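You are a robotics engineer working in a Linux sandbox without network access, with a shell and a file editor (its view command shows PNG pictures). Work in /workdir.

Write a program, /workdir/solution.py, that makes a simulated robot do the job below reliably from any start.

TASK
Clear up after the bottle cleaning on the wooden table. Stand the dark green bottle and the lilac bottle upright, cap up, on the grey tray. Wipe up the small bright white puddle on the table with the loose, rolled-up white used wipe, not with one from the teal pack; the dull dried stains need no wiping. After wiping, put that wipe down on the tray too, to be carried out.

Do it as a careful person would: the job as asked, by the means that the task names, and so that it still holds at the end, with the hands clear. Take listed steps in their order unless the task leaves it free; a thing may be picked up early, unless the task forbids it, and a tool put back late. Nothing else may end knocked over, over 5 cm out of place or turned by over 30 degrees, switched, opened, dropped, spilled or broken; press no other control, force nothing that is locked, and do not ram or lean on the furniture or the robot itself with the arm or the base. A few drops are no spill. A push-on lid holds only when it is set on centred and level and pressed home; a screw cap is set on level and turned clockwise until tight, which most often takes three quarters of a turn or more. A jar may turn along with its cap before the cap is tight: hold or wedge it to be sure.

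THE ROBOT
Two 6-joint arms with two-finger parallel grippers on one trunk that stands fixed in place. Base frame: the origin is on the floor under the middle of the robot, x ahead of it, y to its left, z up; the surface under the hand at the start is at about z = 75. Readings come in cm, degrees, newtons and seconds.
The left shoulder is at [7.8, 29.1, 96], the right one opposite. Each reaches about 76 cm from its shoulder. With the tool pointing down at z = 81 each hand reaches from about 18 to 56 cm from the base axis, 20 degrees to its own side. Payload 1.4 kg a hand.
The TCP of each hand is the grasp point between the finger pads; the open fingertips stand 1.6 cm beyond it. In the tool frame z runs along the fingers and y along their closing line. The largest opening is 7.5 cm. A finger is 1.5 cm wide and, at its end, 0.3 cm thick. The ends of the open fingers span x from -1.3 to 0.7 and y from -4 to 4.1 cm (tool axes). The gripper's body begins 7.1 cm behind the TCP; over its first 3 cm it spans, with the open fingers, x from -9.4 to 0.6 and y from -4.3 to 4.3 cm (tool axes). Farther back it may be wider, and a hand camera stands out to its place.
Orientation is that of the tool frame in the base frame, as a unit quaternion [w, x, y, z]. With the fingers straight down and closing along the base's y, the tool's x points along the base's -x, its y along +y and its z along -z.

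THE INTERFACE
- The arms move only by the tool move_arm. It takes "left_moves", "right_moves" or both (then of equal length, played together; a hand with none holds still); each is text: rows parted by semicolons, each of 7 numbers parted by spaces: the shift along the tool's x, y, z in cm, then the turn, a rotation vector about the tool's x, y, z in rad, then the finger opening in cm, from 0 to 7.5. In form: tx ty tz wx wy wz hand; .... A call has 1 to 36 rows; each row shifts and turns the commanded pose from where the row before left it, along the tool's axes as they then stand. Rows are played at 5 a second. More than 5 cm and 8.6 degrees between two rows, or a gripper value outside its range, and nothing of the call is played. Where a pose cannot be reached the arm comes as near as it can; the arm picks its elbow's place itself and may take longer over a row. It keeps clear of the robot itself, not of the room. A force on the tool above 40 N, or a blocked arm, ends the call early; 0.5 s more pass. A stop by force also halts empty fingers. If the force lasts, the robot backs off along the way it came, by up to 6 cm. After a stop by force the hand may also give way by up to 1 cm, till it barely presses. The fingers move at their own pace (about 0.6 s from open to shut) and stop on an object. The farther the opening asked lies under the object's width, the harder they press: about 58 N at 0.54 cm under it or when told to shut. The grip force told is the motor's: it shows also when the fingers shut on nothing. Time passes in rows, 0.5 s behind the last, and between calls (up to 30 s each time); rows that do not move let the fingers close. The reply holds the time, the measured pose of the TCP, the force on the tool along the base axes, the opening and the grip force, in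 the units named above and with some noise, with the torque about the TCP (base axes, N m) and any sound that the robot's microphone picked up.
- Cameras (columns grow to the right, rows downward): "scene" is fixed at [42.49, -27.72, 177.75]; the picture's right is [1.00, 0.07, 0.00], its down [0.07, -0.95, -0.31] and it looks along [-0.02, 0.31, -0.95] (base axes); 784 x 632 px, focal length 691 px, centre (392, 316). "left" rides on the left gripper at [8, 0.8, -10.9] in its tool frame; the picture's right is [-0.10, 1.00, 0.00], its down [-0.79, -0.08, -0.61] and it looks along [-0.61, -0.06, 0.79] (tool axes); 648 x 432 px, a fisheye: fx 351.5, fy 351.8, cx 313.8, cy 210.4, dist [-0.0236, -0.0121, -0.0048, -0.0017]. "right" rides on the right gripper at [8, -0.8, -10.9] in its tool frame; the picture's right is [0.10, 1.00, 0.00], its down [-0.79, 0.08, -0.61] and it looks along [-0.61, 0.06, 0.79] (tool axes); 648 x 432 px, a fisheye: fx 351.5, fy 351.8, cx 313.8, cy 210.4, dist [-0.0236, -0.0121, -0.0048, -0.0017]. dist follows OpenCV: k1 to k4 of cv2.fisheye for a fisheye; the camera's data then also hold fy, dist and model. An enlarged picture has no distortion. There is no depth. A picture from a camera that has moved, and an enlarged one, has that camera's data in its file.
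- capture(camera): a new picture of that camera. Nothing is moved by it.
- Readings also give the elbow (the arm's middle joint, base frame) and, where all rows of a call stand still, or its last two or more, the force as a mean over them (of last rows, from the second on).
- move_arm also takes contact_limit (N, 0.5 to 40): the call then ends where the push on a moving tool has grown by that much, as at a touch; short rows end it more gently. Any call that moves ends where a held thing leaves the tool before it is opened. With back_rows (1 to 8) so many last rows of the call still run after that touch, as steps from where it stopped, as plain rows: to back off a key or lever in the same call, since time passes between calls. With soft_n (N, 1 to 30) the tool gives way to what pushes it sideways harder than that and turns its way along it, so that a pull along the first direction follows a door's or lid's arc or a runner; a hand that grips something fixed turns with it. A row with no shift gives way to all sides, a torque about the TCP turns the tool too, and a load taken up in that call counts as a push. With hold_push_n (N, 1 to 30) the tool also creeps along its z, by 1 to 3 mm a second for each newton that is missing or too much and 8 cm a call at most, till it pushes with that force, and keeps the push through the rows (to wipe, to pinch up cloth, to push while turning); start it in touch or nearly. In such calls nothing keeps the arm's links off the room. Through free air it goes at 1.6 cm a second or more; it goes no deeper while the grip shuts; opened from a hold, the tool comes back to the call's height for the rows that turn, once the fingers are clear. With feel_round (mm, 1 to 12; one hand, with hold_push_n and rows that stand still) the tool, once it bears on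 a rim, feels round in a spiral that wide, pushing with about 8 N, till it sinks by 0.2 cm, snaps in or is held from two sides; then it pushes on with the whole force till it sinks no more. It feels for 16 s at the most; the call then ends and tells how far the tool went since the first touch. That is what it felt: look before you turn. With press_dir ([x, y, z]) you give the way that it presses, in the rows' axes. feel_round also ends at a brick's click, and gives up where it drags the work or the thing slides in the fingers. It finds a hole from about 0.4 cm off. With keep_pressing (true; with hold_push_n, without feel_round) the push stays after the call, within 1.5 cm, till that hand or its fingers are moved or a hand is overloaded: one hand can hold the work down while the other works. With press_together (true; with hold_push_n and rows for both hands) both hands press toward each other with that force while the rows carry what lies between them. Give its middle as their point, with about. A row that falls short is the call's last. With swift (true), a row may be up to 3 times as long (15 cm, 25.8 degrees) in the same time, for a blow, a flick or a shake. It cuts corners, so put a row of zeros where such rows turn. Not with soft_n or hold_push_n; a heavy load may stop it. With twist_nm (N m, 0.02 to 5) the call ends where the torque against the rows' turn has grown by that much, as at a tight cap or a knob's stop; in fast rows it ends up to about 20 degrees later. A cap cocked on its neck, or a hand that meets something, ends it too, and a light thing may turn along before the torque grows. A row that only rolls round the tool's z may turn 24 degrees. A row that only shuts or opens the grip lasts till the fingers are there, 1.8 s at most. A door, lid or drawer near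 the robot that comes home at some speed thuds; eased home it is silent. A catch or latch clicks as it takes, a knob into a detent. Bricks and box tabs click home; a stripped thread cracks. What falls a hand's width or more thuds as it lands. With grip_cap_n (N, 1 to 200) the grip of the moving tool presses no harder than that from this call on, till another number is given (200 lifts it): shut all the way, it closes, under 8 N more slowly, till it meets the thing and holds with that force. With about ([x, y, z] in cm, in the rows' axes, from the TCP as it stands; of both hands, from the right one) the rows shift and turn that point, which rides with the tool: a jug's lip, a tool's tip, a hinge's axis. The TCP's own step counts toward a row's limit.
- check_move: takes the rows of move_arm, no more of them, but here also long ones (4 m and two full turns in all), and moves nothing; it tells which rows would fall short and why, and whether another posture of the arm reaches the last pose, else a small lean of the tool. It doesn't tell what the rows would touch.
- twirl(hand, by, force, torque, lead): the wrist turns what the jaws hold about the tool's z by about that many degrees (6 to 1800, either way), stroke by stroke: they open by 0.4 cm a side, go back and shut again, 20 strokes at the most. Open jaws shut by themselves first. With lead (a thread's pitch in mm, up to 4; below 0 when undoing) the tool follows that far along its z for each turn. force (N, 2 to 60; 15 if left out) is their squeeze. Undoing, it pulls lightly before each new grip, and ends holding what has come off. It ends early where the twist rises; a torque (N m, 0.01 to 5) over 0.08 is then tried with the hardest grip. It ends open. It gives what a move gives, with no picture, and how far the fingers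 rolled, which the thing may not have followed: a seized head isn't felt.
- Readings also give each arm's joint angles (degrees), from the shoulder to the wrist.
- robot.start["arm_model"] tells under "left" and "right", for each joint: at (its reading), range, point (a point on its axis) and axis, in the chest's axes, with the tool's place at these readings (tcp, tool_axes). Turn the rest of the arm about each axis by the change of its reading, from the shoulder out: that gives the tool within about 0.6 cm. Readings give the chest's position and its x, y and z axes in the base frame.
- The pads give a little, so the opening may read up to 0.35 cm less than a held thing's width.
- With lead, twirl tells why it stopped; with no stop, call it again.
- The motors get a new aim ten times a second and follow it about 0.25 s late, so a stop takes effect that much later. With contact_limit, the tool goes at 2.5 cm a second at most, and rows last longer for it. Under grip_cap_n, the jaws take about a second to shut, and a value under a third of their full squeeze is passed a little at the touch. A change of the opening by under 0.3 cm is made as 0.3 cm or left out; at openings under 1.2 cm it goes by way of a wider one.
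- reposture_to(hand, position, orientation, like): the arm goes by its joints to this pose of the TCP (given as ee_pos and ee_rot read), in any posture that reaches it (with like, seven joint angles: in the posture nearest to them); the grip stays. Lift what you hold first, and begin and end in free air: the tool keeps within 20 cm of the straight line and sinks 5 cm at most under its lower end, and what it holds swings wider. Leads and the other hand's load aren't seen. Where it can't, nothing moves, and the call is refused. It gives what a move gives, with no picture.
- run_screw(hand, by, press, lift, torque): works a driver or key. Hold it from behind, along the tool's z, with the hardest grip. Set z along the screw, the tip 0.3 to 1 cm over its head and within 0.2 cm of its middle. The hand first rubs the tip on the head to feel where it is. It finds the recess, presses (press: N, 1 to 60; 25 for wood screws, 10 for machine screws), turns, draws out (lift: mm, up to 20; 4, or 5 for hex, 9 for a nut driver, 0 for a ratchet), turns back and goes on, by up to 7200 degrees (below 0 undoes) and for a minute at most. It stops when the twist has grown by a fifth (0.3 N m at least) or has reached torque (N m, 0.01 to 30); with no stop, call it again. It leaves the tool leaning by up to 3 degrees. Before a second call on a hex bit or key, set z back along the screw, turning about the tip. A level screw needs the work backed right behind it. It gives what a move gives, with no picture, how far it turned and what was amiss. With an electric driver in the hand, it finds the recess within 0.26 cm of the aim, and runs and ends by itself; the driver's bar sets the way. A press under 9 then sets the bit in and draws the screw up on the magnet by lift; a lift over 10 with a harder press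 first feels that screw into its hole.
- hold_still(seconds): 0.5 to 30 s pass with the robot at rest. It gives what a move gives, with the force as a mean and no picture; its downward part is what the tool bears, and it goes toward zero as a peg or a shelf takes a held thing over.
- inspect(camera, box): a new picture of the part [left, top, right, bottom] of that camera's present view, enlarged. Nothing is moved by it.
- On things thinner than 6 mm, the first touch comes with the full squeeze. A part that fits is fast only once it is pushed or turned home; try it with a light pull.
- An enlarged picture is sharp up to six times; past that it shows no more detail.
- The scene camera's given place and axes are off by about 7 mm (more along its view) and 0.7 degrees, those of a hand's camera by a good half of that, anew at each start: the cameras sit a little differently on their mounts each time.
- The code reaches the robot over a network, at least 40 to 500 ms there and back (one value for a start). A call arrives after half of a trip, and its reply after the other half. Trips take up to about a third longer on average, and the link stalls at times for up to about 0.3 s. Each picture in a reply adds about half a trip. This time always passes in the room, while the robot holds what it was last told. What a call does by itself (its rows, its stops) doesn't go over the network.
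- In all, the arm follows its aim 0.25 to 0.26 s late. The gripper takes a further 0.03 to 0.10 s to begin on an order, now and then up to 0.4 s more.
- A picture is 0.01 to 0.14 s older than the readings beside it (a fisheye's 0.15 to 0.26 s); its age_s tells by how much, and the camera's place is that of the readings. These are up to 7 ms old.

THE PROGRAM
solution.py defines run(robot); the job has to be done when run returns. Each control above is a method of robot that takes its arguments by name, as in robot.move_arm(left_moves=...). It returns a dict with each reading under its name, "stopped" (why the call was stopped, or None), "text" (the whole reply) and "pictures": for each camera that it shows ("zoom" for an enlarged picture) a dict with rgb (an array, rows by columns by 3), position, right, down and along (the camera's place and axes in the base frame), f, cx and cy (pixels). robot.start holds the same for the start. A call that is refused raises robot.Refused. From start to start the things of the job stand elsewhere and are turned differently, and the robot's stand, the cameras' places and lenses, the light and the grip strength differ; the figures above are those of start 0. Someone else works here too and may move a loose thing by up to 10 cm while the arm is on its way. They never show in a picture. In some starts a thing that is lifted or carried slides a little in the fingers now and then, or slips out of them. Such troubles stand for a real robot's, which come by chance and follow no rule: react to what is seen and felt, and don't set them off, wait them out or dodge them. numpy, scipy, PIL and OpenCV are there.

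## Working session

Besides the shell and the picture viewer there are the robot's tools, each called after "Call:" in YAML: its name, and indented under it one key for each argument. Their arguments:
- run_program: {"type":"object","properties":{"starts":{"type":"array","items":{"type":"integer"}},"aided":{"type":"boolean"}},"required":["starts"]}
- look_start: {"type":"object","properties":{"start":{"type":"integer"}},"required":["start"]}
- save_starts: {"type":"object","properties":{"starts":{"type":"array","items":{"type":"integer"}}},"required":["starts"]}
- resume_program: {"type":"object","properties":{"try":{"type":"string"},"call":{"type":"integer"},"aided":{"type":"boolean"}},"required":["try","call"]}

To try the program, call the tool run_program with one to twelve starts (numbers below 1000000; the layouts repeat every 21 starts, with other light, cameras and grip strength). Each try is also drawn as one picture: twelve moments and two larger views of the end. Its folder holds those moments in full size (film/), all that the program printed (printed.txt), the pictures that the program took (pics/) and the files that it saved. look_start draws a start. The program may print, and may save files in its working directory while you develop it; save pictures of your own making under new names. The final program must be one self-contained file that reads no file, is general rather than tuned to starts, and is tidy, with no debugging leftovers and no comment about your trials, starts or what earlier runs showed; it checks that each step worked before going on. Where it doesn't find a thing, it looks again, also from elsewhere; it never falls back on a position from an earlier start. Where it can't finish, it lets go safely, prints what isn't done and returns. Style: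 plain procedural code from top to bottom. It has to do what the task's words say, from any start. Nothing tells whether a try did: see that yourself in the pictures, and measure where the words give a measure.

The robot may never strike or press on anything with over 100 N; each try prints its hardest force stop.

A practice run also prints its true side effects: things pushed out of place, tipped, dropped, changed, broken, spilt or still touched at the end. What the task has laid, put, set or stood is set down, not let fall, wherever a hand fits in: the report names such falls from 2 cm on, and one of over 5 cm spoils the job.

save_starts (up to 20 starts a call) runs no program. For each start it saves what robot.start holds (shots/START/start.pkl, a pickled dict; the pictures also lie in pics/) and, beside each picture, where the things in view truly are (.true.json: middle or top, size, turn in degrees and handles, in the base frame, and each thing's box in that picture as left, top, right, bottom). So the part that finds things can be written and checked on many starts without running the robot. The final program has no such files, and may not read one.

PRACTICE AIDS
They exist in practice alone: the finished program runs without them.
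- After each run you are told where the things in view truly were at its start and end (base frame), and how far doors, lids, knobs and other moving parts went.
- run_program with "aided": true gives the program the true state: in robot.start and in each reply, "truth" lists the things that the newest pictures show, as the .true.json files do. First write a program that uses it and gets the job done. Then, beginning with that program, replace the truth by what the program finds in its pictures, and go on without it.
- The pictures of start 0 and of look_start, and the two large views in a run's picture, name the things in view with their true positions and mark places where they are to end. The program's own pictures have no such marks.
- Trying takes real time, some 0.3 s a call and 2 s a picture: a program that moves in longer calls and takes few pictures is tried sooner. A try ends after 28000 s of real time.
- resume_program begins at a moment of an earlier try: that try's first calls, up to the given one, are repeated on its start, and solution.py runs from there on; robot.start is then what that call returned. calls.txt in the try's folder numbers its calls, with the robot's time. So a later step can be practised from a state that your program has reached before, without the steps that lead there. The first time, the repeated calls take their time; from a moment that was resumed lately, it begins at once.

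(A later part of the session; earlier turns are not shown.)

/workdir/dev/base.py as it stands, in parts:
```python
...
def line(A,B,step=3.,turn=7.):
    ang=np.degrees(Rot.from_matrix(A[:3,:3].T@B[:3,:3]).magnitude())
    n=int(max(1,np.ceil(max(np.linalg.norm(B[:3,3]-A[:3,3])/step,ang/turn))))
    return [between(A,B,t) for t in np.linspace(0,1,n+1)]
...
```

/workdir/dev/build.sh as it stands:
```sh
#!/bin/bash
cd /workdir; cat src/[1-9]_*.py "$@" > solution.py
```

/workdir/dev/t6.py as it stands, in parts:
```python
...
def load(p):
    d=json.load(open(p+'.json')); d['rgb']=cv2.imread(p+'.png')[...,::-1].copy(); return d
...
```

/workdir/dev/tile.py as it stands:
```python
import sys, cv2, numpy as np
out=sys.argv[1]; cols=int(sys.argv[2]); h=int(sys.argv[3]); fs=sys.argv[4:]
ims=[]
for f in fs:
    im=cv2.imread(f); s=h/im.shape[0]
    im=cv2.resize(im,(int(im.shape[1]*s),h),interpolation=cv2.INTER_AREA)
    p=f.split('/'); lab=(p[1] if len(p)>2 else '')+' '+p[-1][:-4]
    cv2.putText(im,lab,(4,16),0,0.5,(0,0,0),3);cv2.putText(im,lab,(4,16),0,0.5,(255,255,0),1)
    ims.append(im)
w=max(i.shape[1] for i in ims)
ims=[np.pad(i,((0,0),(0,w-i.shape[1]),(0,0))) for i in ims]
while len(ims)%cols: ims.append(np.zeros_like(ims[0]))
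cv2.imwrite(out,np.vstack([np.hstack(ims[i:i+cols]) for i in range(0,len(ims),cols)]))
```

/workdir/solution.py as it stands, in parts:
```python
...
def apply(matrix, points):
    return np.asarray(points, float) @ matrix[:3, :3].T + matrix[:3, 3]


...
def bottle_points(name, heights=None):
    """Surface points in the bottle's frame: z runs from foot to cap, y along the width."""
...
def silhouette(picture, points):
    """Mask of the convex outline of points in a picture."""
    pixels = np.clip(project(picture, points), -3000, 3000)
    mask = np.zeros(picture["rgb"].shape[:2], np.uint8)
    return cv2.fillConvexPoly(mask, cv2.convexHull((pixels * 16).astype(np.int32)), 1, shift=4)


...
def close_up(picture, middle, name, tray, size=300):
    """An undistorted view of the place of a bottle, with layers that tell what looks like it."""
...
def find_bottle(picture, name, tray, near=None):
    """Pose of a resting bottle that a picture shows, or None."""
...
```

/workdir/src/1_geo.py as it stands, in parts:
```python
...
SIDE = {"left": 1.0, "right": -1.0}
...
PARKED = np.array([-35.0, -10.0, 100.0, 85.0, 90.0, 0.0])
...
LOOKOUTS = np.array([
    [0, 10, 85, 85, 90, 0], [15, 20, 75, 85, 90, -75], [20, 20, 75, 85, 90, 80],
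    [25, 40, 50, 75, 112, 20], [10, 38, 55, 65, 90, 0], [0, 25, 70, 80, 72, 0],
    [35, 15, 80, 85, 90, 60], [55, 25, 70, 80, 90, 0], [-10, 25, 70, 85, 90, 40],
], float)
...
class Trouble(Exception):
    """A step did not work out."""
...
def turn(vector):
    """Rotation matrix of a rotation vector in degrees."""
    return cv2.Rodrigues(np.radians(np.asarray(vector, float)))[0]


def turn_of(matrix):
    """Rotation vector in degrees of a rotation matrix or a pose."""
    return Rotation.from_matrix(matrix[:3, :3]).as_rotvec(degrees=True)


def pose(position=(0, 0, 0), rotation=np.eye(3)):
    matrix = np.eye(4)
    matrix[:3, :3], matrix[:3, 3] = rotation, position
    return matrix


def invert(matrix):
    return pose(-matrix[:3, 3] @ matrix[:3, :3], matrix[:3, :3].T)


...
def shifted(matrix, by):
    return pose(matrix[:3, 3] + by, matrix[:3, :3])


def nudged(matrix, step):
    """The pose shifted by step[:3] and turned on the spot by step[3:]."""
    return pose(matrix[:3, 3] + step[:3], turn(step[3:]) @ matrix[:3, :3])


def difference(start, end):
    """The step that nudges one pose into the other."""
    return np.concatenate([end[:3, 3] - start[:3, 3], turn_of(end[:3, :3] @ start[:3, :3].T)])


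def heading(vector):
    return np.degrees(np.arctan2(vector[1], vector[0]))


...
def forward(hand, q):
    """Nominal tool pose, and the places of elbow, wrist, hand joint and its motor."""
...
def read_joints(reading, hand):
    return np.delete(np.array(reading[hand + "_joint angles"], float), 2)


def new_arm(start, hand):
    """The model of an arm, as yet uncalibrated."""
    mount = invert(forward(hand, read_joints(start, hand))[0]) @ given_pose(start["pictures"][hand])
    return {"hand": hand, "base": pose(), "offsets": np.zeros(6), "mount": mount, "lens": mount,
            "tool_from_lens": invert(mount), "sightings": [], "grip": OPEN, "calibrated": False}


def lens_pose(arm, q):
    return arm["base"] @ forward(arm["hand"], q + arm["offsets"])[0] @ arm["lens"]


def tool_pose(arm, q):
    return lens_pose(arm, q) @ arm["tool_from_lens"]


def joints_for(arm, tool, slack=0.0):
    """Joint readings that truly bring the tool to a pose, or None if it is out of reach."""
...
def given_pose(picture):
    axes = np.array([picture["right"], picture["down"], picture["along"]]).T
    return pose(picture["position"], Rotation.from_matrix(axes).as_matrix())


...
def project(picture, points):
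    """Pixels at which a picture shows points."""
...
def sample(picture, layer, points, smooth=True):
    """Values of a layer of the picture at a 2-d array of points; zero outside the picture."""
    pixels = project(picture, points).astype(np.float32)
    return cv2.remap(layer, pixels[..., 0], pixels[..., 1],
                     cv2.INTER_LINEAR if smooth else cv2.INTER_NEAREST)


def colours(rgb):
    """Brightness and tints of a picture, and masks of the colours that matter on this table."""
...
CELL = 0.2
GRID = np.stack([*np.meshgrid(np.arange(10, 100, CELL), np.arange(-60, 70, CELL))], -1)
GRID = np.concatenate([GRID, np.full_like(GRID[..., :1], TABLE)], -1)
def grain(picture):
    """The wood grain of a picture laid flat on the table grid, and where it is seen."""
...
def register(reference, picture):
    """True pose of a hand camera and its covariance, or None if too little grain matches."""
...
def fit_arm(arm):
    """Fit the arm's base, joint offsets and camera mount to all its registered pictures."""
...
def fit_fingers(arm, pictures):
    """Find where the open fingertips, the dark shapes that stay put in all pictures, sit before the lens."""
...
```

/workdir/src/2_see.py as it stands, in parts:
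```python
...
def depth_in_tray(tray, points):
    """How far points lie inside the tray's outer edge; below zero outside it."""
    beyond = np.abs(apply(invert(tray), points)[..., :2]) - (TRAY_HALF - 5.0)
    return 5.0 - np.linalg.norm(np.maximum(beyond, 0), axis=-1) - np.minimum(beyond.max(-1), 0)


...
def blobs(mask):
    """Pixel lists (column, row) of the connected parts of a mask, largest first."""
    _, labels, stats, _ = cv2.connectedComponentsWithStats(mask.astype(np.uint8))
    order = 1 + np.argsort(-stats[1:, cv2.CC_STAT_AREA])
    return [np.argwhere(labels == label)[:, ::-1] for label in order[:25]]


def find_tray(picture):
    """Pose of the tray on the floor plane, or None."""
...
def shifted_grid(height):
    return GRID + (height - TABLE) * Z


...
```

View /workdir/start0/pics/000_scene.png

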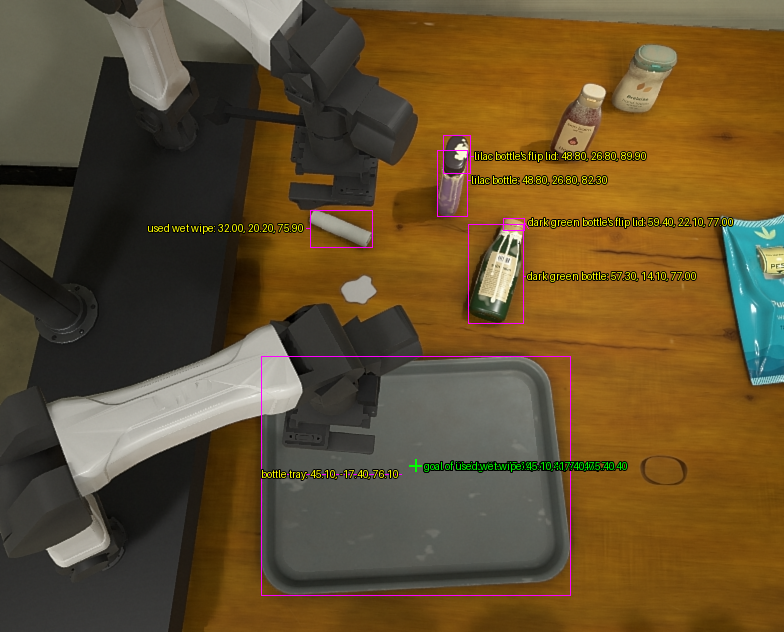

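```bash
cd /workdir && cat > src/4_act.py <<'EOF'

# ------------------------------------------------------------------ motion

def command(job, control, **arguments):
    """Call a control of the robot and keep its readings."""
    job["reading"] = {**job["reading"], **getattr(job["robot"], control)(**arguments)}
    return job["reading"]


def joints_now(job, arm):
    return read_joints(job["reading"], arm["hand"])


def tool_now(job, arm):
    return tool_pose(arm, joints_now(job, arm))


def play(job, arm, waypoints, pace=3.0, **options):
    """Move through joint waypoints at so many cm a row. Returns why it stopped early, or None."""
    hand = arm["hand"]
    poses = [forward(hand, q)[0] for q in interpolate(hand, [joints_now(job, arm), *waypoints], pace)]
    rows = []
    for before, after in zip(poses, poses[1:]):
        step = invert(before) @ after
        rows.append(" ".join(f"{value:.4f}" for value in (*step[:3, 3], *np.radians(turn_of(step)), arm["grip"])))
    for first in range(0, len(rows), 36):
        reply = command(job, "move_arm", **{hand + "_moves": ";".join(rows[first:first + 36])}, **options)
        if reply["stopped"]:
            return reply["stopped"]
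    return None


def slide(job, arm, goal, pace=1.5, **options):
    """Move the tool along a straight line. Returns why it stopped early, or None."""
    waypoints = straight(arm, tool_now(job, arm), goal, slack=2.0)
    if waypoints is None:
        raise Trouble("a move is out of reach")
    return play(job, arm, waypoints, pace, **options)


def settle(job, arm, goal, tolerance=0.15):
    """Take out what the soft joints leave between the tool and its goal."""
    for _ in range(5):
        error = difference(tool_now(job, arm), goal)
        if np.linalg.norm(error[:3]) < tolerance and np.linalg.norm(error[3:]) < 10 * tolerance:
            return
        if slide(job, arm, nudged(tool_now(job, arm), 0.8 * error), contact_limit=20):
            return


def set_grip(job, arm, opening, force=200):
    arm["grip"] = opening
    rows = ";".join([f"0 0 0 0 0 0 {opening:.2f}"] * 4)
    return command(job, "move_arm", **{arm["hand"] + "_moves": rows}, grip_cap_n=force)[arm["hand"] + "_gripper_width"]


def look(job, arm):
    """A picture of the hand camera at rest."""
    command(job, "hold_still", seconds=0.5)
    picture = job["robot"].capture(camera=arm["hand"])["pictures"][arm["hand"]]
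    return dict(picture, pose=lens_pose(arm, joints_now(job, arm)))


def look_from_above(job):
    picture = job["robot"].capture(camera="scene")["pictures"]["scene"]
    return dict(picture, pose=given_pose(picture))


def take_sighting(job, arm, picture):
    """Add a picture to the arm's calibration if its grain matches."""
    found = register(job["grain"], picture)
    if found:
        arm["sightings"].append((joints_now(job, arm), *found))
        fit_arm(arm)
    return bool(found)
EOF
cat > src/3_plan.py <<'EOF'

# ---------------------------------------------------------------- planning

def interpolate(hand, waypoints, pace):
    """Joint angles along the waypoints, close enough for the tool to go `pace` cm or less a step."""
    fine = [waypoints[0]]
    for start, end in zip(waypoints, waypoints[1:]):
        fine += list(np.linspace(start, end, 2 + int(np.abs(end - start).max() / 3))[1:])
    poses = [forward(hand, q)[0] for q in fine]
    steps = np.array([difference(*pair) for pair in zip(poses, poses[1:])])
    lengths = np.maximum(np.linalg.norm(steps[:, :3], axis=1) / pace,
                         np.linalg.norm(steps[:, 3:], axis=1) / min(7.0, 3.0 * pace))
    marks = np.concatenate([[0], np.cumsum(lengths + 1e-9)])
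    wanted = np.linspace(0, marks[-1], 2 + int(marks[-1]))
    return np.array([np.interp(wanted, marks, column) for column in np.array(fine).T]).T


def straight(arm, start, end, slack=0.0):
    """Joint waypoints that take the tool along a straight line, or None if it leaves the arm's reach."""
    step = difference(start, end)
    count = 1 + int(max(np.linalg.norm(step[:3]) / 2, np.linalg.norm(step[3:]) / 5))
    waypoints = [joints_for(arm, nudged(start, step * (n + 1) / count), slack) for n in range(count)]
    return None if any(q is None for q in waypoints) else waypoints
EOF
cat > dev/x1.py <<'EOF'

import pickle, time
np.set_printoptions(suppress=True, precision=2, linewidth=200)
LOG=open('log.txt','w')
def log(*a):
    print(*a,file=LOG,flush=True)
def keep(name,v):
    pickle.dump(v,open(name+'.pkl','wb'))
def begin(robot):
    job={"robot":robot,"reading":dict(robot.start)}
    job["arms"]={h:new_arm(robot.start,h) for h in SIDE}
    arm=job["arms"]["left"]
    for a in (job["arms"]["right"],arm): play(job,a,[PARKED],4)
    scene=look_from_above(job); job["grain"]=grain(scene); job['scene']=scene
    job['tray']=find_tray(scene)
    pics=[]
    for q in LOOKOUTS[:7]:
        play(job,arm,[q],4)
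        p=look(job,arm); t=time.time(); ok=take_sighting(job,arm,p); p['q']=joints_now(job,arm); pics.append(p)
        log('sight',q,ok,'%.1f'%(time.time()-t))
    fit_fingers(arm,pics)
    log('base',difference(pose(),arm['base']),'off',arm['offsets'],'lens',difference(arm['mount'],arm['lens']),'fing',difference(arm['mount'],invert(arm['tool_from_lens'])))
    keep('cal',dict(scene=scene,pics=pics,arm=arm))
    return job,arm
def state(job,arm,tag):
    r=job['reading'];T=tool_now(job,arm)
    log(tag,T[:3,3],'z',T[:3,2],'F',np.array(r['left_ft_force']),'w',r['left_gripper_width'],r['left_finger_force'],r.get('stopped'),'t',r['clock'])
def flat_blobs(pic,tray,h):
    m=sample(pic,colours(pic['rgb'])['grey'].astype(np.uint8),shifted_grid(h),smooth=False)
    m*=(depth_in_tray(tray,GRID)<-1)&(GRID[...,0]>19)&(GRID[...,0]<44)&(GRID[...,1]>-5)&(GRID[...,1]<40)
    m=cv2.morphologyEx(m,cv2.MORPH_OPEN,np.ones((5,5),np.uint8))
    out=[]
    for c in blobs(m):
        P=GRID[c[:,1],c[:,0],:2]; w,v=np.linalg.eigh(np.cov(P.T)); out.append((P.mean(0),np.sqrt(12*w),heading(v[:,1]),len(P)*CELL**2))
    return out
def zoom(job,p,size=70):
    u,v=project(job['scene'],p); 
    return job['robot'].inspect(camera='scene',box=[int(u-size),int(v-size*.8),int(u+size),int(v+size*.8)])
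def down(yaw,pitch=0):
    return turn(yaw*Z)@turn((180-pitch)*Y)
EOF
cat > dev/x2.py <<'EOF'
def run(robot):
    job,arm=begin(robot)
    B=flat_blobs(job['scene'],job['tray'],76); log(B)
    wipe=[b for b in B if b[1][1]>7][0]
    B=flat_blobs(job['scene'],job['tray'],75); pud=[b for b in B if 3<b[1][1]<7][0]
    yaw=(wipe[2]+90)%180-90
    # touch the table with open fingers beside the wipe
    T=pose([wipe[0][0]-3,wipe[0][1]+9,82],down(yaw))
    play(job,arm,[joints_for(arm,shifted(T,10*Z))]); slide(job,arm,T); settle(job,arm,T); state(job,arm,'over')
    for i in range(22):
        r=command(job,'move_arm',left_moves='0 0 %.2f 0 0 0 7.5'%(3 if i==0 else 0.3)); state(job,arm,'t%d'%i)
        if r['left_ft_force'][2]>22: break
    slide(job,arm,shifted(T,6*Z))
    T=pose([*wipe[0],77.0],down(yaw))
    slide(job,arm,shifted(T,8*Z)); settle(job,arm,shifted(T,8*Z)); state(job,arm,'pre'); look(job,arm)
    set_grip(job,arm,5.0)
    slide(job,arm,shifted(T,1.5*Z)); state(job,arm,'near'); settle(job,arm,T); state(job,arm,'at'); look(job,arm)
    set_grip(job,arm,0,30); state(job,arm,'shut'); look(job,arm)
    slide(job,arm,shifted(T,6*Z)); state(job,arm,'up'); look(job,arm); zoom(job,T[:3,3]+3*Z)
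    P=pose([*pud[0],77.3],down(yaw)); side=P[:3,1]
    slide(job,arm,shifted(P,4*Z+4*side)); settle(job,arm,shifted(P,4*Z+4*side)); look(job,arm)
    slide(job,arm,shifted(P,4*side)); settle(job,arm,shifted(P,4*side)); state(job,arm,'down'); look(job,arm)
    slide(job,arm,shifted(P,-4*side),0.7); state(job,arm,'swept'); look(job,arm)
    slide(job,arm,shifted(P,10*Z+14*side)); state(job,arm,'up'); look(job,arm); zoom(job,P[:3,3])
    slide(job,arm,shifted(P,3*Z+4*side)); slide(job,arm,shifted(P,4*side)); state(job,arm,'down')
    slide(job,arm,shifted(P,-4*side),0.7,hold_push_n=4); state(job,arm,'swept'); look(job,arm)
    slide(job,arm,shifted(P,10*Z+14*side)); state(job,arm,'up'); look(job,arm); zoom(job,P[:3,3])
    log(job['reading']['text'])
EOF
dev/build.sh dev/x1.py dev/x2.py && python3 -c "import solution"
```

```text
(no output)
```

Call:
run_program:
  starts: [0]

```text
start 0: the program ran to its end; ended at 112 s after 88 calls; force stops 0; side effects: wet wipe is still touched; picture: runs/006_start0/film.png
truly, at the start (base frame, cm): dark green bottle middle [57.3, 14.1, 77.0], turned 166.0 degrees; tray top [45.1, -17.4, 75.4], turned -174.0 degrees; lilac bottle middle [48.8, 26.8, 82.3], turned 83.0 degrees; used wet wipe middle [32.0, 20.2, 75.9], its own corners [[27.1, 21.9, 76.6], [28.8, 20.8, 76.5], [29.5, 22.0, 75.1], [27.2, 23.1, 75.4]], 11% lying open; lilac bottle's flip lid middle [48.8, 26.8, 89.9], turned to -0.0 degrees (shut 0.0, open 150.0); bottle tray middle [45.1, -17.4, 76.1], turned -174.0 degrees; dark green bottle's flip lid middle [59.4, 22.1, 77.0], turned to -0.0 degrees (shut 0.0, open 150.0)
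truly, at the end (base frame, cm): dark green bottle middle [57.3, 14.1, 77.0], turned 166.0 degrees; tray top [45.1, -17.4, 75.4], turned -174.0 degrees; lilac bottle middle [48.8, 26.8, 82.3], turned 83.0 degrees; used wet wipe middle [40.0, 22.2, 83.6], its own corners [[35.5, 24.5, 84.0], [37.1, 23.3, 84.6], [37.1, 22.8, 81.6], [35.1, 24.2, 81.9]], 9% lying open; lilac bottle's flip lid middle [48.8, 26.8, 89.9], turned to -0.0 degrees (shut 0.0, open 150.0); dark green bottle's flip lid middle [59.4, 22.1, 77.0], turned to -0.0 degrees (shut 0.0, open 150.0); dark red bottle middle [68.6, 37.5, 83.0], turned -14.0 degrees; dark red bottle's flip lid middle [68.6, 37.5, 91.2], turned to -0.0 degrees (shut 0.0, open 150.0); small trash bin middle [53.0, -50.0, 83.1], turned -60.0 degrees; bottle tray middle [45.1, -17.4, 76.1], turned -174.0 degrees
truly, parts that move: lilac bottle's flip lid turns from 0 (shut) to 150 (open) degrees: -0 at the start, -0 to -0 on the way, -0 at the end; dark green bottle's flip lid turns from 0 (shut) to 150 (open) degrees: -0 at the start, -0 to -0 on the way, -0 at the end; dark red bottle's flip lid turns from 0 (shut) to 150 (open) degrees: -0 at the start, -0 to -0 on the way, -0 at the end; white bottle's flip lid turns from 0 (shut) to 150 (open) degrees: -0 at the start, -0 to -0 on the way, -0 at the end
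```

```bash
cd /workdir/runs/006_start0 && cat log.txt && ls pics && python3 ../../dev/tile.py ../../dev/t.png 4 300 $(ls pics/*.png | tail -13)
```

```text
sight [ 0. 10. 85. 85. 90.  0.] True 0.8
sight [ 15.  20.  75.  85.  90. -75.] True 0.7
sight [20. 20. 75. 85. 90. 80.] True 0.8
sight [ 25.  40.  50.  75. 112.  20.] True 0.8
sight [10. 38. 55. 65. 90.  0.] True 0.7
sight [ 0. 25. 70. 80. 72.  0.] True 0.8
sight [35. 15. 80. 85. 90. 60.] True 1.0
base [ 0.2  -0.85 -0.79  0.03 -0.48  0.13] off [ 0.24  0.32 -0.63  0.75  0.82 -0.38] lens [ 0.26  0.18  0.24  0.09 -0.04  0.57] fing [0.39 0.06 0.48 0.   0.   0.  ]
[(array([30.89, 19.48]), array([ 2.64, 10.2 ]), np.float64(158.8812705675337), 27.320000000000004), (array([34.72,  9.06]), array([3.71, 4.55]), np.float64(-160.52310992300428), 17.240000000000002)]
over [27.95 28.49 81.96] z [ 0. -0. -1.] F [1.4 0.6 0.5] w 7.5 0.0 None t 44.5
t0 [27.73 28.5  79.08] z [-0.  0. -1.] F [0.7 1.2 1.8] w 7.5 0.0 None t 45.4
t1 [27.81 28.4  78.79] z [-0. -0. -1.] F [0.5 0.  1.7] w 7.5 0.1 None t 46.4
t2 [27.88 28.4  78.53] z [-0. -0. -1.] F [0.2 0.9 1.6] w 7.5 0.0 None t 47.2
t3 [27.92 28.4  78.24] z [-0. -0. -1.] F [0.3 0.8 1.9] w 7.5 0.0 None t 48.1
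t4 [27.84 28.4  77.95] z [-0. -0. -1.] F [0.7 1.  2.2] w 7.5 0.0 None t 49.0
t5 [27.79 28.32 77.65] z [-0. -0. -1.] F [0.5 0.1 1.5] w 7.5 0.1 None t 49.8
t6 [27.88 28.31 77.26] z [-0. -0. -1.] F [0.5 0.4 2.2] w 7.5 0.0 None t 50.7
t7 [27.79 28.32 76.93] z [-0. -0. -1.] F [-0.2  0.2  1.2] w 7.5 0.0 None t 51.6
t8 [27.85 28.26 76.63] z [-0. -0. -1.] F [-0.5  0.3  2.5] w 7.5 0.1 None t 52.4
t9 [27.83 28.27 76.31] z [-0.  0. -1.] F [-0.2  0.5  1.1] w 7.5 0.0 None t 53.3
t10 [27.92 28.26 76.3 ] z [ 0. -0. -1.] F [1.1 0.6 6.1] w 7.48 0.0 None t 54.1
t11 [27.88 28.26 76.26] z [-0. -0. -1.] F [-1.   1.1  9.5] w 7.48 0.0 None t 55.0
t12 [27.93 28.26 76.25] z [ 0. -0. -1.] F [-2.1  1.4 12.2] w 7.48 0.0 None t 55.9
t13 [27.93 28.26 76.25] z [ 0. -0. -1.] F [-1.7  2.2 16.3] w 7.48 0.0 None t 56.8
t14 [27.89 28.26 76.22] z [-0. -0. -1.] F [-2.4  2.  18.5] w 7.48 0.1 None t 57.6
t15 [27.89 28.26 76.21] z [-0.  0. -1.] F [-1.3  2.3 21.1] w 7.48 0.1 None t 58.5
t16 [27.93 28.26 76.21] z [-0.01  0.   -1.  ] F [-3.1  1.1 24.6] w 7.48 0.0 None t 59.3
pre [30.97 19.42 85.03] z [ 0.01 -0.01 -1.  ] F [-1.7  2.5 -1. ] w 7.5 0.2 None t 64.5
near [31.25 19.5  78.88] z [ 0.01 -0.   -1.  ] F [-0.2 -0.2  2.1] w 4.99 0.1 None t 69.2
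at [30.95 19.53 77.1 ] z [ 0.  0. -1.] F [-1.1  0.9  1.4] w 4.99 0.1 None t 71.3
shut [30.86 19.45 77.  ] z [ 0.  0. -1.] F [ 0.7 -0.6  2.5] w 0.44 30.7 None t 76.0
up [30.68 19.7  82.38] z [-0.01  0.01 -1.  ] F [ 0.3 -1.1 -2.9] w 0.44 30.9 None t 78.9
down [36.12 13.12 77.32] z [ 0. -0. -1.] F [1.6 0.3 1.9] w 0.44 31.0 None t 87.9
swept [33.05  6.06 77.2 ] z [-0.  0. -1.] F [-2.3  3.3  0.7] w 0.44 31.4 None t 92.4
up [39.24 21.97 86.3 ] z [-0.03  0.01 -1.  ] F [-1.4 -0.9 -3.5] w 0.44 30.8 None t 97.2
down [36.   13.13 77.15] z [ 0.  0. -1.] F [0.6 0.7 3.2] w 0.44 30.8 None t 102.5
swept [33.27  6.67 76.71] z [ 0.01  0.03 -1.  ] F [-2.9  6.2  6.2] w 0.44 31.0 None t 105.5
up [38.98 21.77 84.9 ] z [-0.03 -0.02 -1.  ] F [-0.4 -0.6 -2.6] w 0.44 30.7 None t 110.3
clock: 111.5
left_ee_pos: [39.39, 22.45, 84.99]
left_ee_rot: [-0.016, 0.175, 0.984, -0.019]
left_ft_force: [-0.1, 0.0, -2.0]
left_mean force: [-0.14, -0.53, -1.59]
left_wrist_torque: [0.02, -0.06, 0.03]
left_gripper_width: 0.44
left_finger_force: 31.3
left_joint angles: [12.6, 31.9, 0.0, 94.0, 55.8, 87.8, -7.6]
left_elbow: [21.61, 26.5, 118.4]
right_ee_pos: [22.2, -41.36, 103.65]
right_ee_rot: [0.04, 0.3, 0.953, -0.015]
right_ft_force: [0.7, -0.9, 0.1]
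right_mean force: [0.69, -0.26, 0.17]
right_wrist_torque: [-0.06, 0.0, -0.02]
right_gripper_width: 7.5
right_finger_force: 0.1
right_joint angles: [-34.9, -9.6, 0.0, 99.7, 85.0, 90.3, 0.1]
right_elbow: [4.0, -28.61, 122.0]
chest position: [-0.01, -0.01, 95.99]
chest axes: [[1.0, 0.0, 0.0], [0.0, 1.0, 0.0], [0.0, 0.0, 1.0]]
000_left.json
000_left.png
000_right.json
000_right.png
000_scene.json
000_scene.png
003_scene.json
003_scene.png
006_left.json
006_left.png
010_left.json
010_left.png
014_left.json
014_left.png
018_left.json
018_left.png
021_left.json
021_left.png
025_left.json
025_left.png
029_left.json
029_left.png
060_left.json
060_left.png
067_left.json
067_left.png
071_left.json
071_left.png
074_left.json
074_left.png
075_zoom.json
075_zoom.png
081_left.json
081_left.png
086_left.json
086_left.png
090_left.json
090_left.png
093_left.json
093_left.png
094_zoom.json
094_zoom.png
101_left.json
101_left.png
105_left.json
105_left.png
106_zoom.json
106_zoom.png
```

View /workdir/dev/t.png

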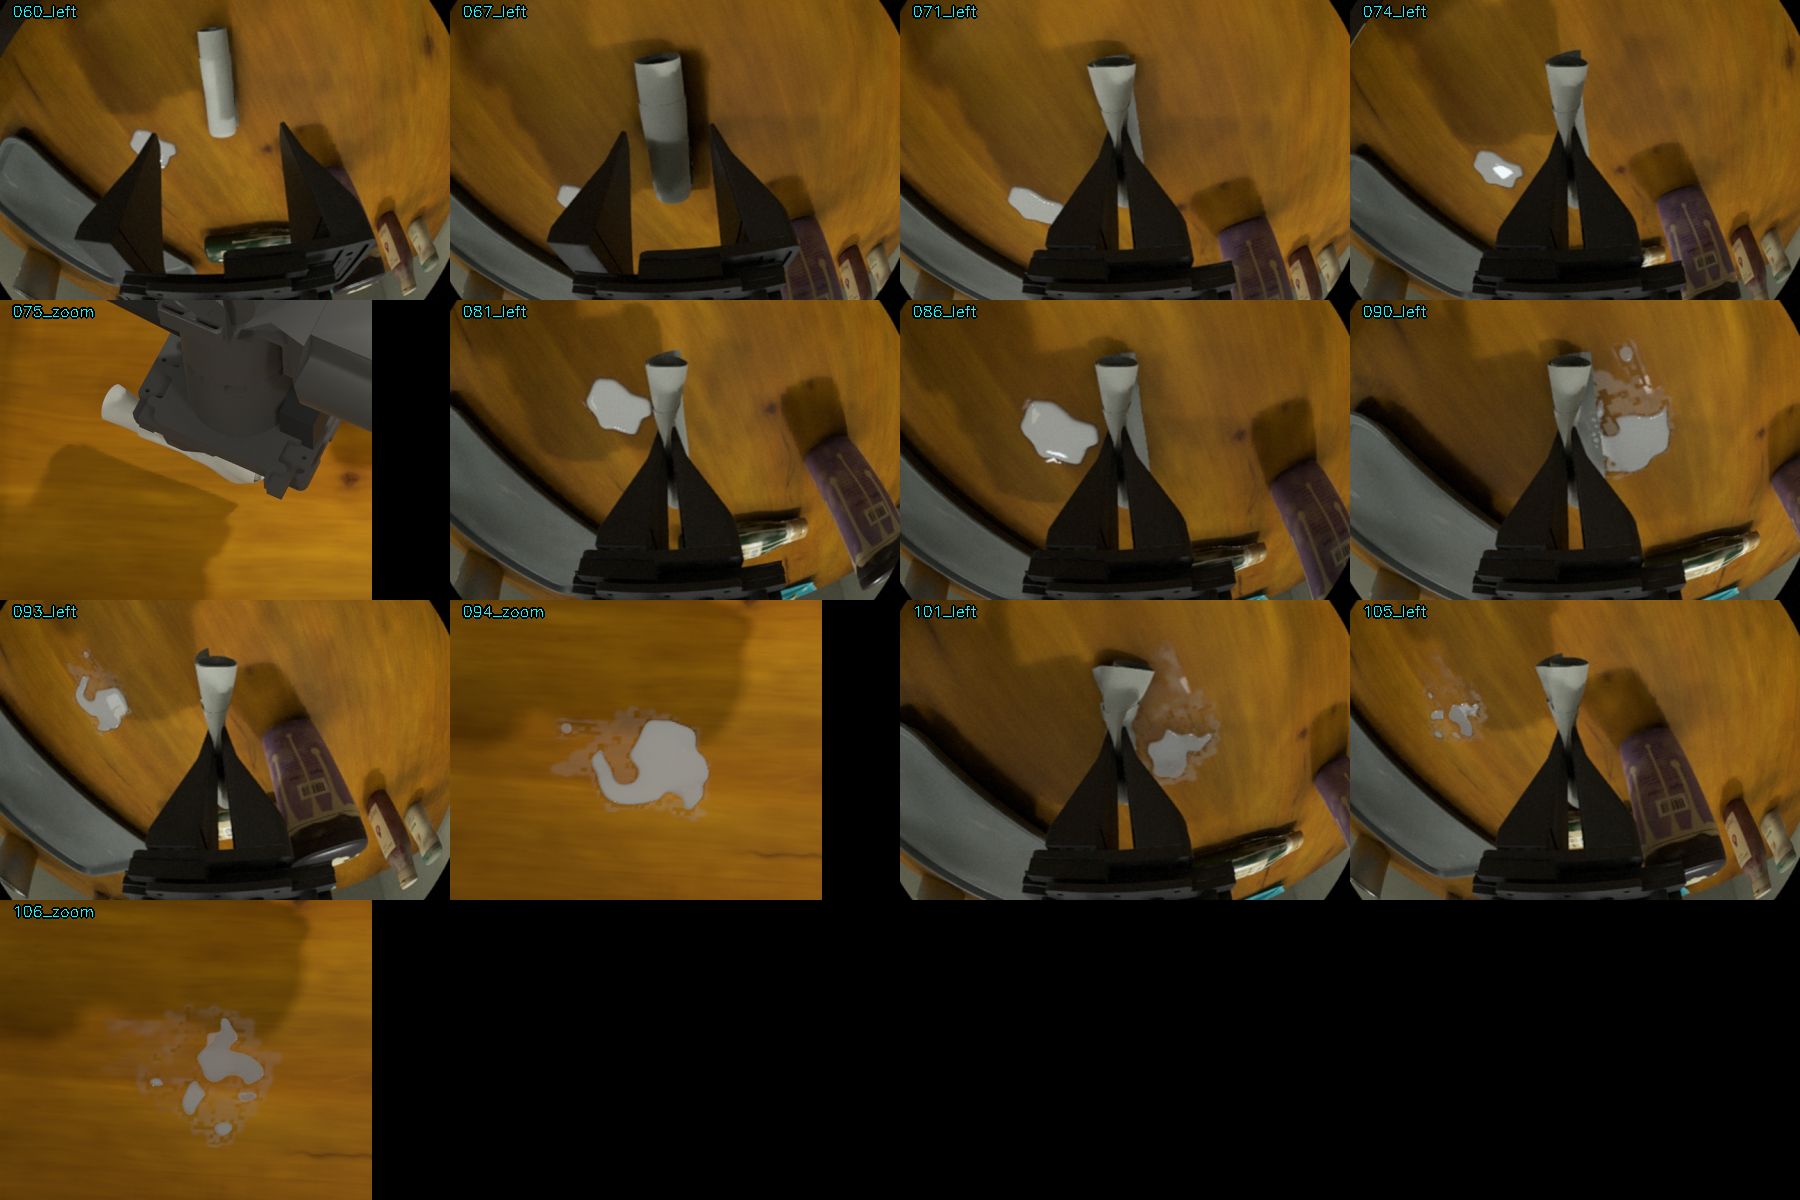

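```bash
cd /workdir
cat > dev/x2.py <<'EOF'
def run(robot):
    job,arm=begin(robot)
    B=flat_blobs(job['scene'],job['tray'],76); log(B)
    wipe=[b for b in B if b[1][1]>7][0]
    B=flat_blobs(job['scene'],job['tray'],75); pud=[b for b in B if 3<b[1][1]<7][0]
    yaw=(wipe[2]+90)%180-90
    T=pose([*wipe[0],77.2],down(yaw))
    zoom(job,np.array([*pud[0],75]),55)
    play(job,arm,[joints_for(arm,shifted(T,16*Z))])
    slide(job,arm,shifted(T,8*Z)); settle(job,arm,shifted(T,8*Z)); state(job,arm,'pre')
    set_grip(job,arm,5.0)
    slide(job,arm,shifted(T,1.5*Z)); state(job,arm,'near'); settle(job,arm,T); state(job,arm,'at')
    set_grip(job,arm,0,30); state(job,arm,'shut')
    slide(job,arm,shifted(T,6*Z)); state(job,arm,'up')
    P=pose([*pud[0],77.0],down(yaw)); side=P[:3,1]; along=P[:3,0]
    for k in range(8):
        slide(job,arm,shifted(P,3*Z+4.5*side)); slide(job,arm,shifted(P,4.5*side)); state(job,arm,'down')
        z=tool_now(job,arm)[2,3]-P[2,3]
        way=[];prev=tool_now(job,arm)
        for a,s in ((0,-4.5),(1.2,-4.5),(1.2,4.5),(-1.2,4.5),(-1.2,-4.5),(0,-4.5),(0,4.5)):
            G=shifted(P,a*along+s*side+z*Z); way+=straight(arm,prev,G); prev=G
        play(job,arm,way,1.3,hold_push_n=3); state(job,arm,'swept'); look(job,arm)
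        slide(job,arm,shifted(P,10*Z+14*side)); state(job,arm,'up'); zoom(job,np.array([*pud[0],75]),55)
EOF
dev/build.sh dev/x1.py dev/x2.py && python3 -c "import solution"
```

```text
(no output)
```

Call:
run_program:
  starts: [0]

```text
start 0: the program ran to its end; ended at 176 s after 91 calls; force stops 0; side effects: wet wipe is still touched; picture: runs/007_start0/film.png
truly, at the start (base frame, cm): dark green bottle middle [57.3, 14.1, 77.0], turned 166.0 degrees; tray top [45.1, -17.4, 75.4], turned -174.0 degrees; lilac bottle middle [48.8, 26.8, 82.3], turned 83.0 degrees; used wet wipe middle [32.0, 20.2, 75.9], its own corners [[27.1, 21.9, 76.6], [28.8, 20.8, 76.5], [29.5, 22.0, 75.1], [27.2, 23.1, 75.4]], 11% lying open; lilac bottle's flip lid middle [48.8, 26.8, 89.9], turned to -0.0 degrees (shut 0.0, open 150.0); bottle tray middle [45.1, -17.4, 76.1], turned -174.0 degrees; dark green bottle's flip lid middle [59.4, 22.1, 77.0], turned to -0.0 degrees (shut 0.0, open 150.0)
truly, at the end (base frame, cm): dark green bottle middle [57.3, 14.1, 77.0], turned 166.0 degrees; tray top [45.1, -17.4, 75.4], turned -174.0 degrees; lilac bottle middle [48.8, 26.8, 82.3], turned 83.0 degrees; used wet wipe middle [40.5, 23.9, 84.4], its own corners [[36.0, 26.1, 84.7], [37.5, 24.8, 85.3], [37.6, 24.3, 82.8], [35.8, 25.8, 83.5]], 10% lying open; dark green bottle's flip lid middle [59.4, 22.1, 77.0], turned to -0.0 degrees (shut 0.0, open 150.0); dark red bottle middle [68.6, 37.5, 83.0], turned -14.0 degrees; dark red bottle's flip lid middle [68.6, 37.5, 91.2], turned to -0.0 degrees (shut 0.0, open 150.0); small trash bin middle [53.0, -50.0, 83.1], turned -60.0 degrees; bottle tray middle [45.1, -17.4, 76.1], turned -174.0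 degrees
truly, parts that move: lilac bottle's flip lid turns from 0 (shut) to 150 (open) degrees: -0 at the start, -0 to -0 on the way, -0 at the end; dark green bottle's flip lid turns from 0 (shut) to 150 (open) degrees: -0 at the start, -0 to -0 on the way, -0 at the end; dark red bottle's flip lid turns from 0 (shut) to 150 (open) degrees: -0 at the start, -0 to -0 on the way, -0 at the end; white bottle's flip lid turns from 0 (shut) to 150 (open) degrees: -0 at the start, -0 to -0 on the way, -0 at the end
```

```bash
cd /workdir/runs/007_start0 && grep -E "down|swept|shut" log.txt | cut -c1-110 && python3 ../../dev/tile.py ../../dev/t.png 4 340 pics/*zoom.png $(ls pics/*left.png | tail -8 | sed -n '1p;4p;8p')
```

```text
shut [30.76 19.5  77.01] z [-0.01  0.   -1.  ] F [ 0.3 -0.2  0.2] w 0.44 30.6 None t 54.0
down [36.29 13.46 77.21] z [ 0.01 -0.   -1.  ] F [ 0.  -0.7  3.3] w 0.44 30.9 None t 58.7
swept [36.04 11.61 76.64] z [-0.01 -0.06 -1.  ] F [ 1.  -4.9  7.1] w 0.44 30.8 None t 65.8
down [36.17 13.69 77.11] z [-0. -0. -1.] F [-1.8  1.1  2.6] w 0.44 31.2 None t 73.9
swept [36.02 11.52 76.57] z [-0.02 -0.06 -1.  ] F [ 0.7 -4.7  8. ] w 0.44 31.0 None t 81.0
down [36.28 13.6  76.93] z [ 0.01  0.   -1.  ] F [0.6 0.5 1.5] w 0.44 30.9 None t 89.0
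swept [35.96 11.55 76.57] z [-0.02 -0.07 -1.  ] F [ 1.7 -5.6  7.9] w 0.44 30.3 None t 96.0
down [36.36 13.49 76.95] z [ 0.   -0.01 -1.  ] F [0.3 0.3 0.9] w 0.44 31.1 None t 104.1
swept [36.03 11.62 76.6 ] z [-0.02 -0.06 -1.  ] F [ 1.6 -5.2  7.4] w 0.44 30.1 None t 111.1
down [36.22 13.62 77.07] z [ 0. -0. -1.] F [-2.8  0.8  3. ] w 0.44 30.9 None t 119.2
swept [36.01 11.57 76.57] z [-0.01 -0.07 -1.  ] F [ 1.6 -4.8  7.5] w 0.44 31.1 None t 126.3
down [36.03 13.46 77.02] z [-0.01 -0.   -1.  ] F [-4.4  2.5  2.1] w 0.44 30.8 None t 134.3
swept [36.21 11.64 76.55] z [-0.01 -0.06 -1.  ] F [ 1.6 -4.8  7.5] w 0.44 30.9 None t 141.4
down [36.48 13.69 77.1 ] z [ 0.01 -0.   -1.  ] F [-3.7  2.5  1.2] w 0.44 31.2 None t 149.7
swept [36.03 11.61 76.57] z [-0.01 -0.07 -1.  ] F [ 0.8 -4.7  7.5] w 0.44 30.3 None t 156.7
down [36.11 13.49 77.08] z [-0. -0. -1.] F [-3.8  1.9  1.9] w 0.44 30.5 None t 164.8
swept [36.1  11.61 76.57] z [-0.01 -0.06 -1.  ] F [ 1.  -5.   8.3] w 0.44 31.1 None t 171.8
```

View /workdir/dev/t.png

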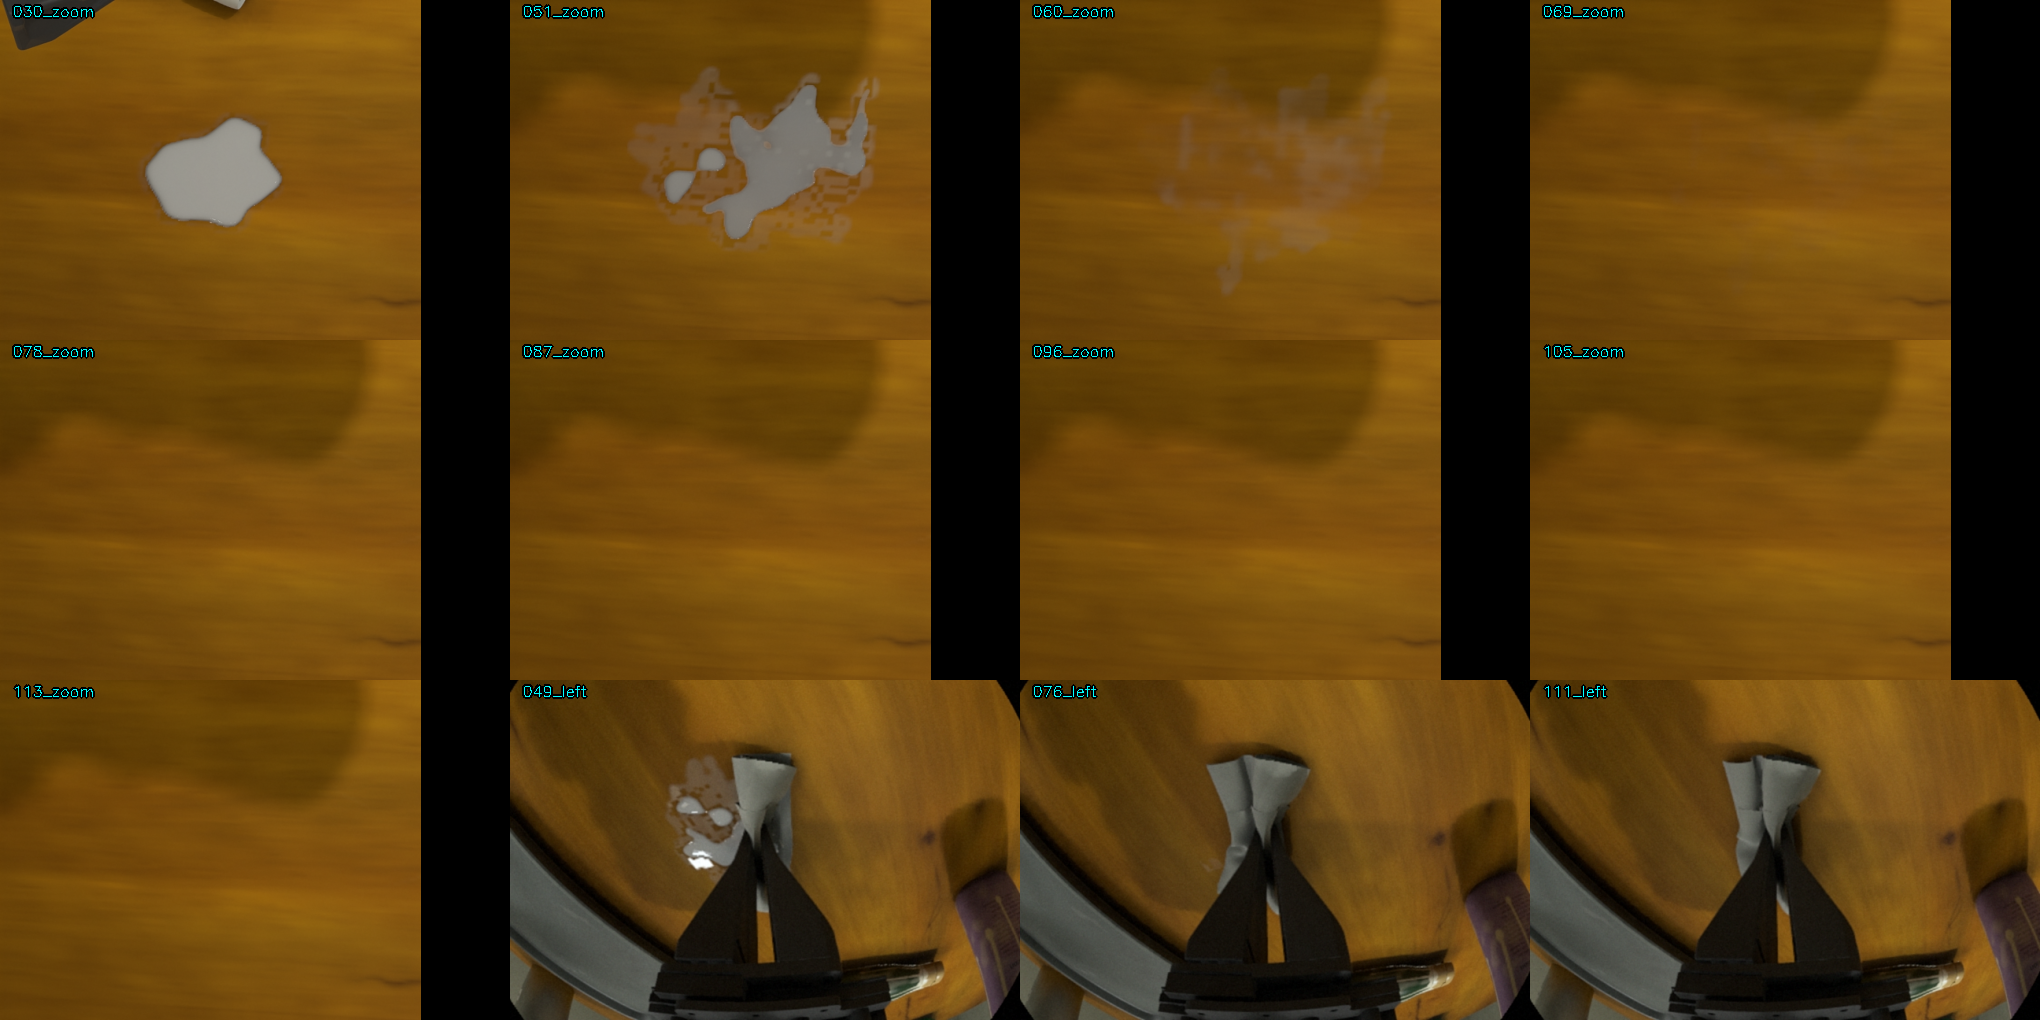

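```bash
cd /workdir
dev/build.sh && cat > dev/t9.py <<'EOF'
import sys,pickle; sys.path.insert(0,'.')
from solution import *
np.set_printoptions(suppress=True,precision=2,linewidth=200)
C=pickle.load(open('runs/007_start0/cal.pkl','rb')); arm=C['arm']; scene=C['scene']; tray=find_tray(scene)
pics=[scene]+[dict(p,pose=lens_pose(arm,p['q'])) for p in C['pics']]
tiles=[]
for n in ('lilac','green'):
    B=find_bottle(scene,n,tray); print(n,B[:3,3],heading(B[:,1]))
    c=apply(B,[0,0,8])
    for p in pics:
        v=close_up(p,c,n,tray); m=silhouette(v,apply(B,bottle_points(n)))
        im=v['rgb'].copy(); im=np.clip(im*1.5,0,255).astype(np.uint8); cv2.drawContours(im,cv2.findContours(m,0,1)[0],-1,(0,255,255),1)
        lk=np.repeat((128+120*v['like']).astype(np.uint8)[...,None],3,-1)
        tiles.append(np.hstack([im[30:270,30:270,::-1],lk[30:270,30:270]]))
cv2.imwrite('dev/t.png',np.vstack([np.hstack(tiles[i:i+4]) for i in range(0,len(tiles),4)]))
EOF
python3 dev/t9.py
```

```text
lilac [48.09 25.85 75.  ] -103.85293975255446
green [54.64  5.93 76.95] 165.76478059415743
```

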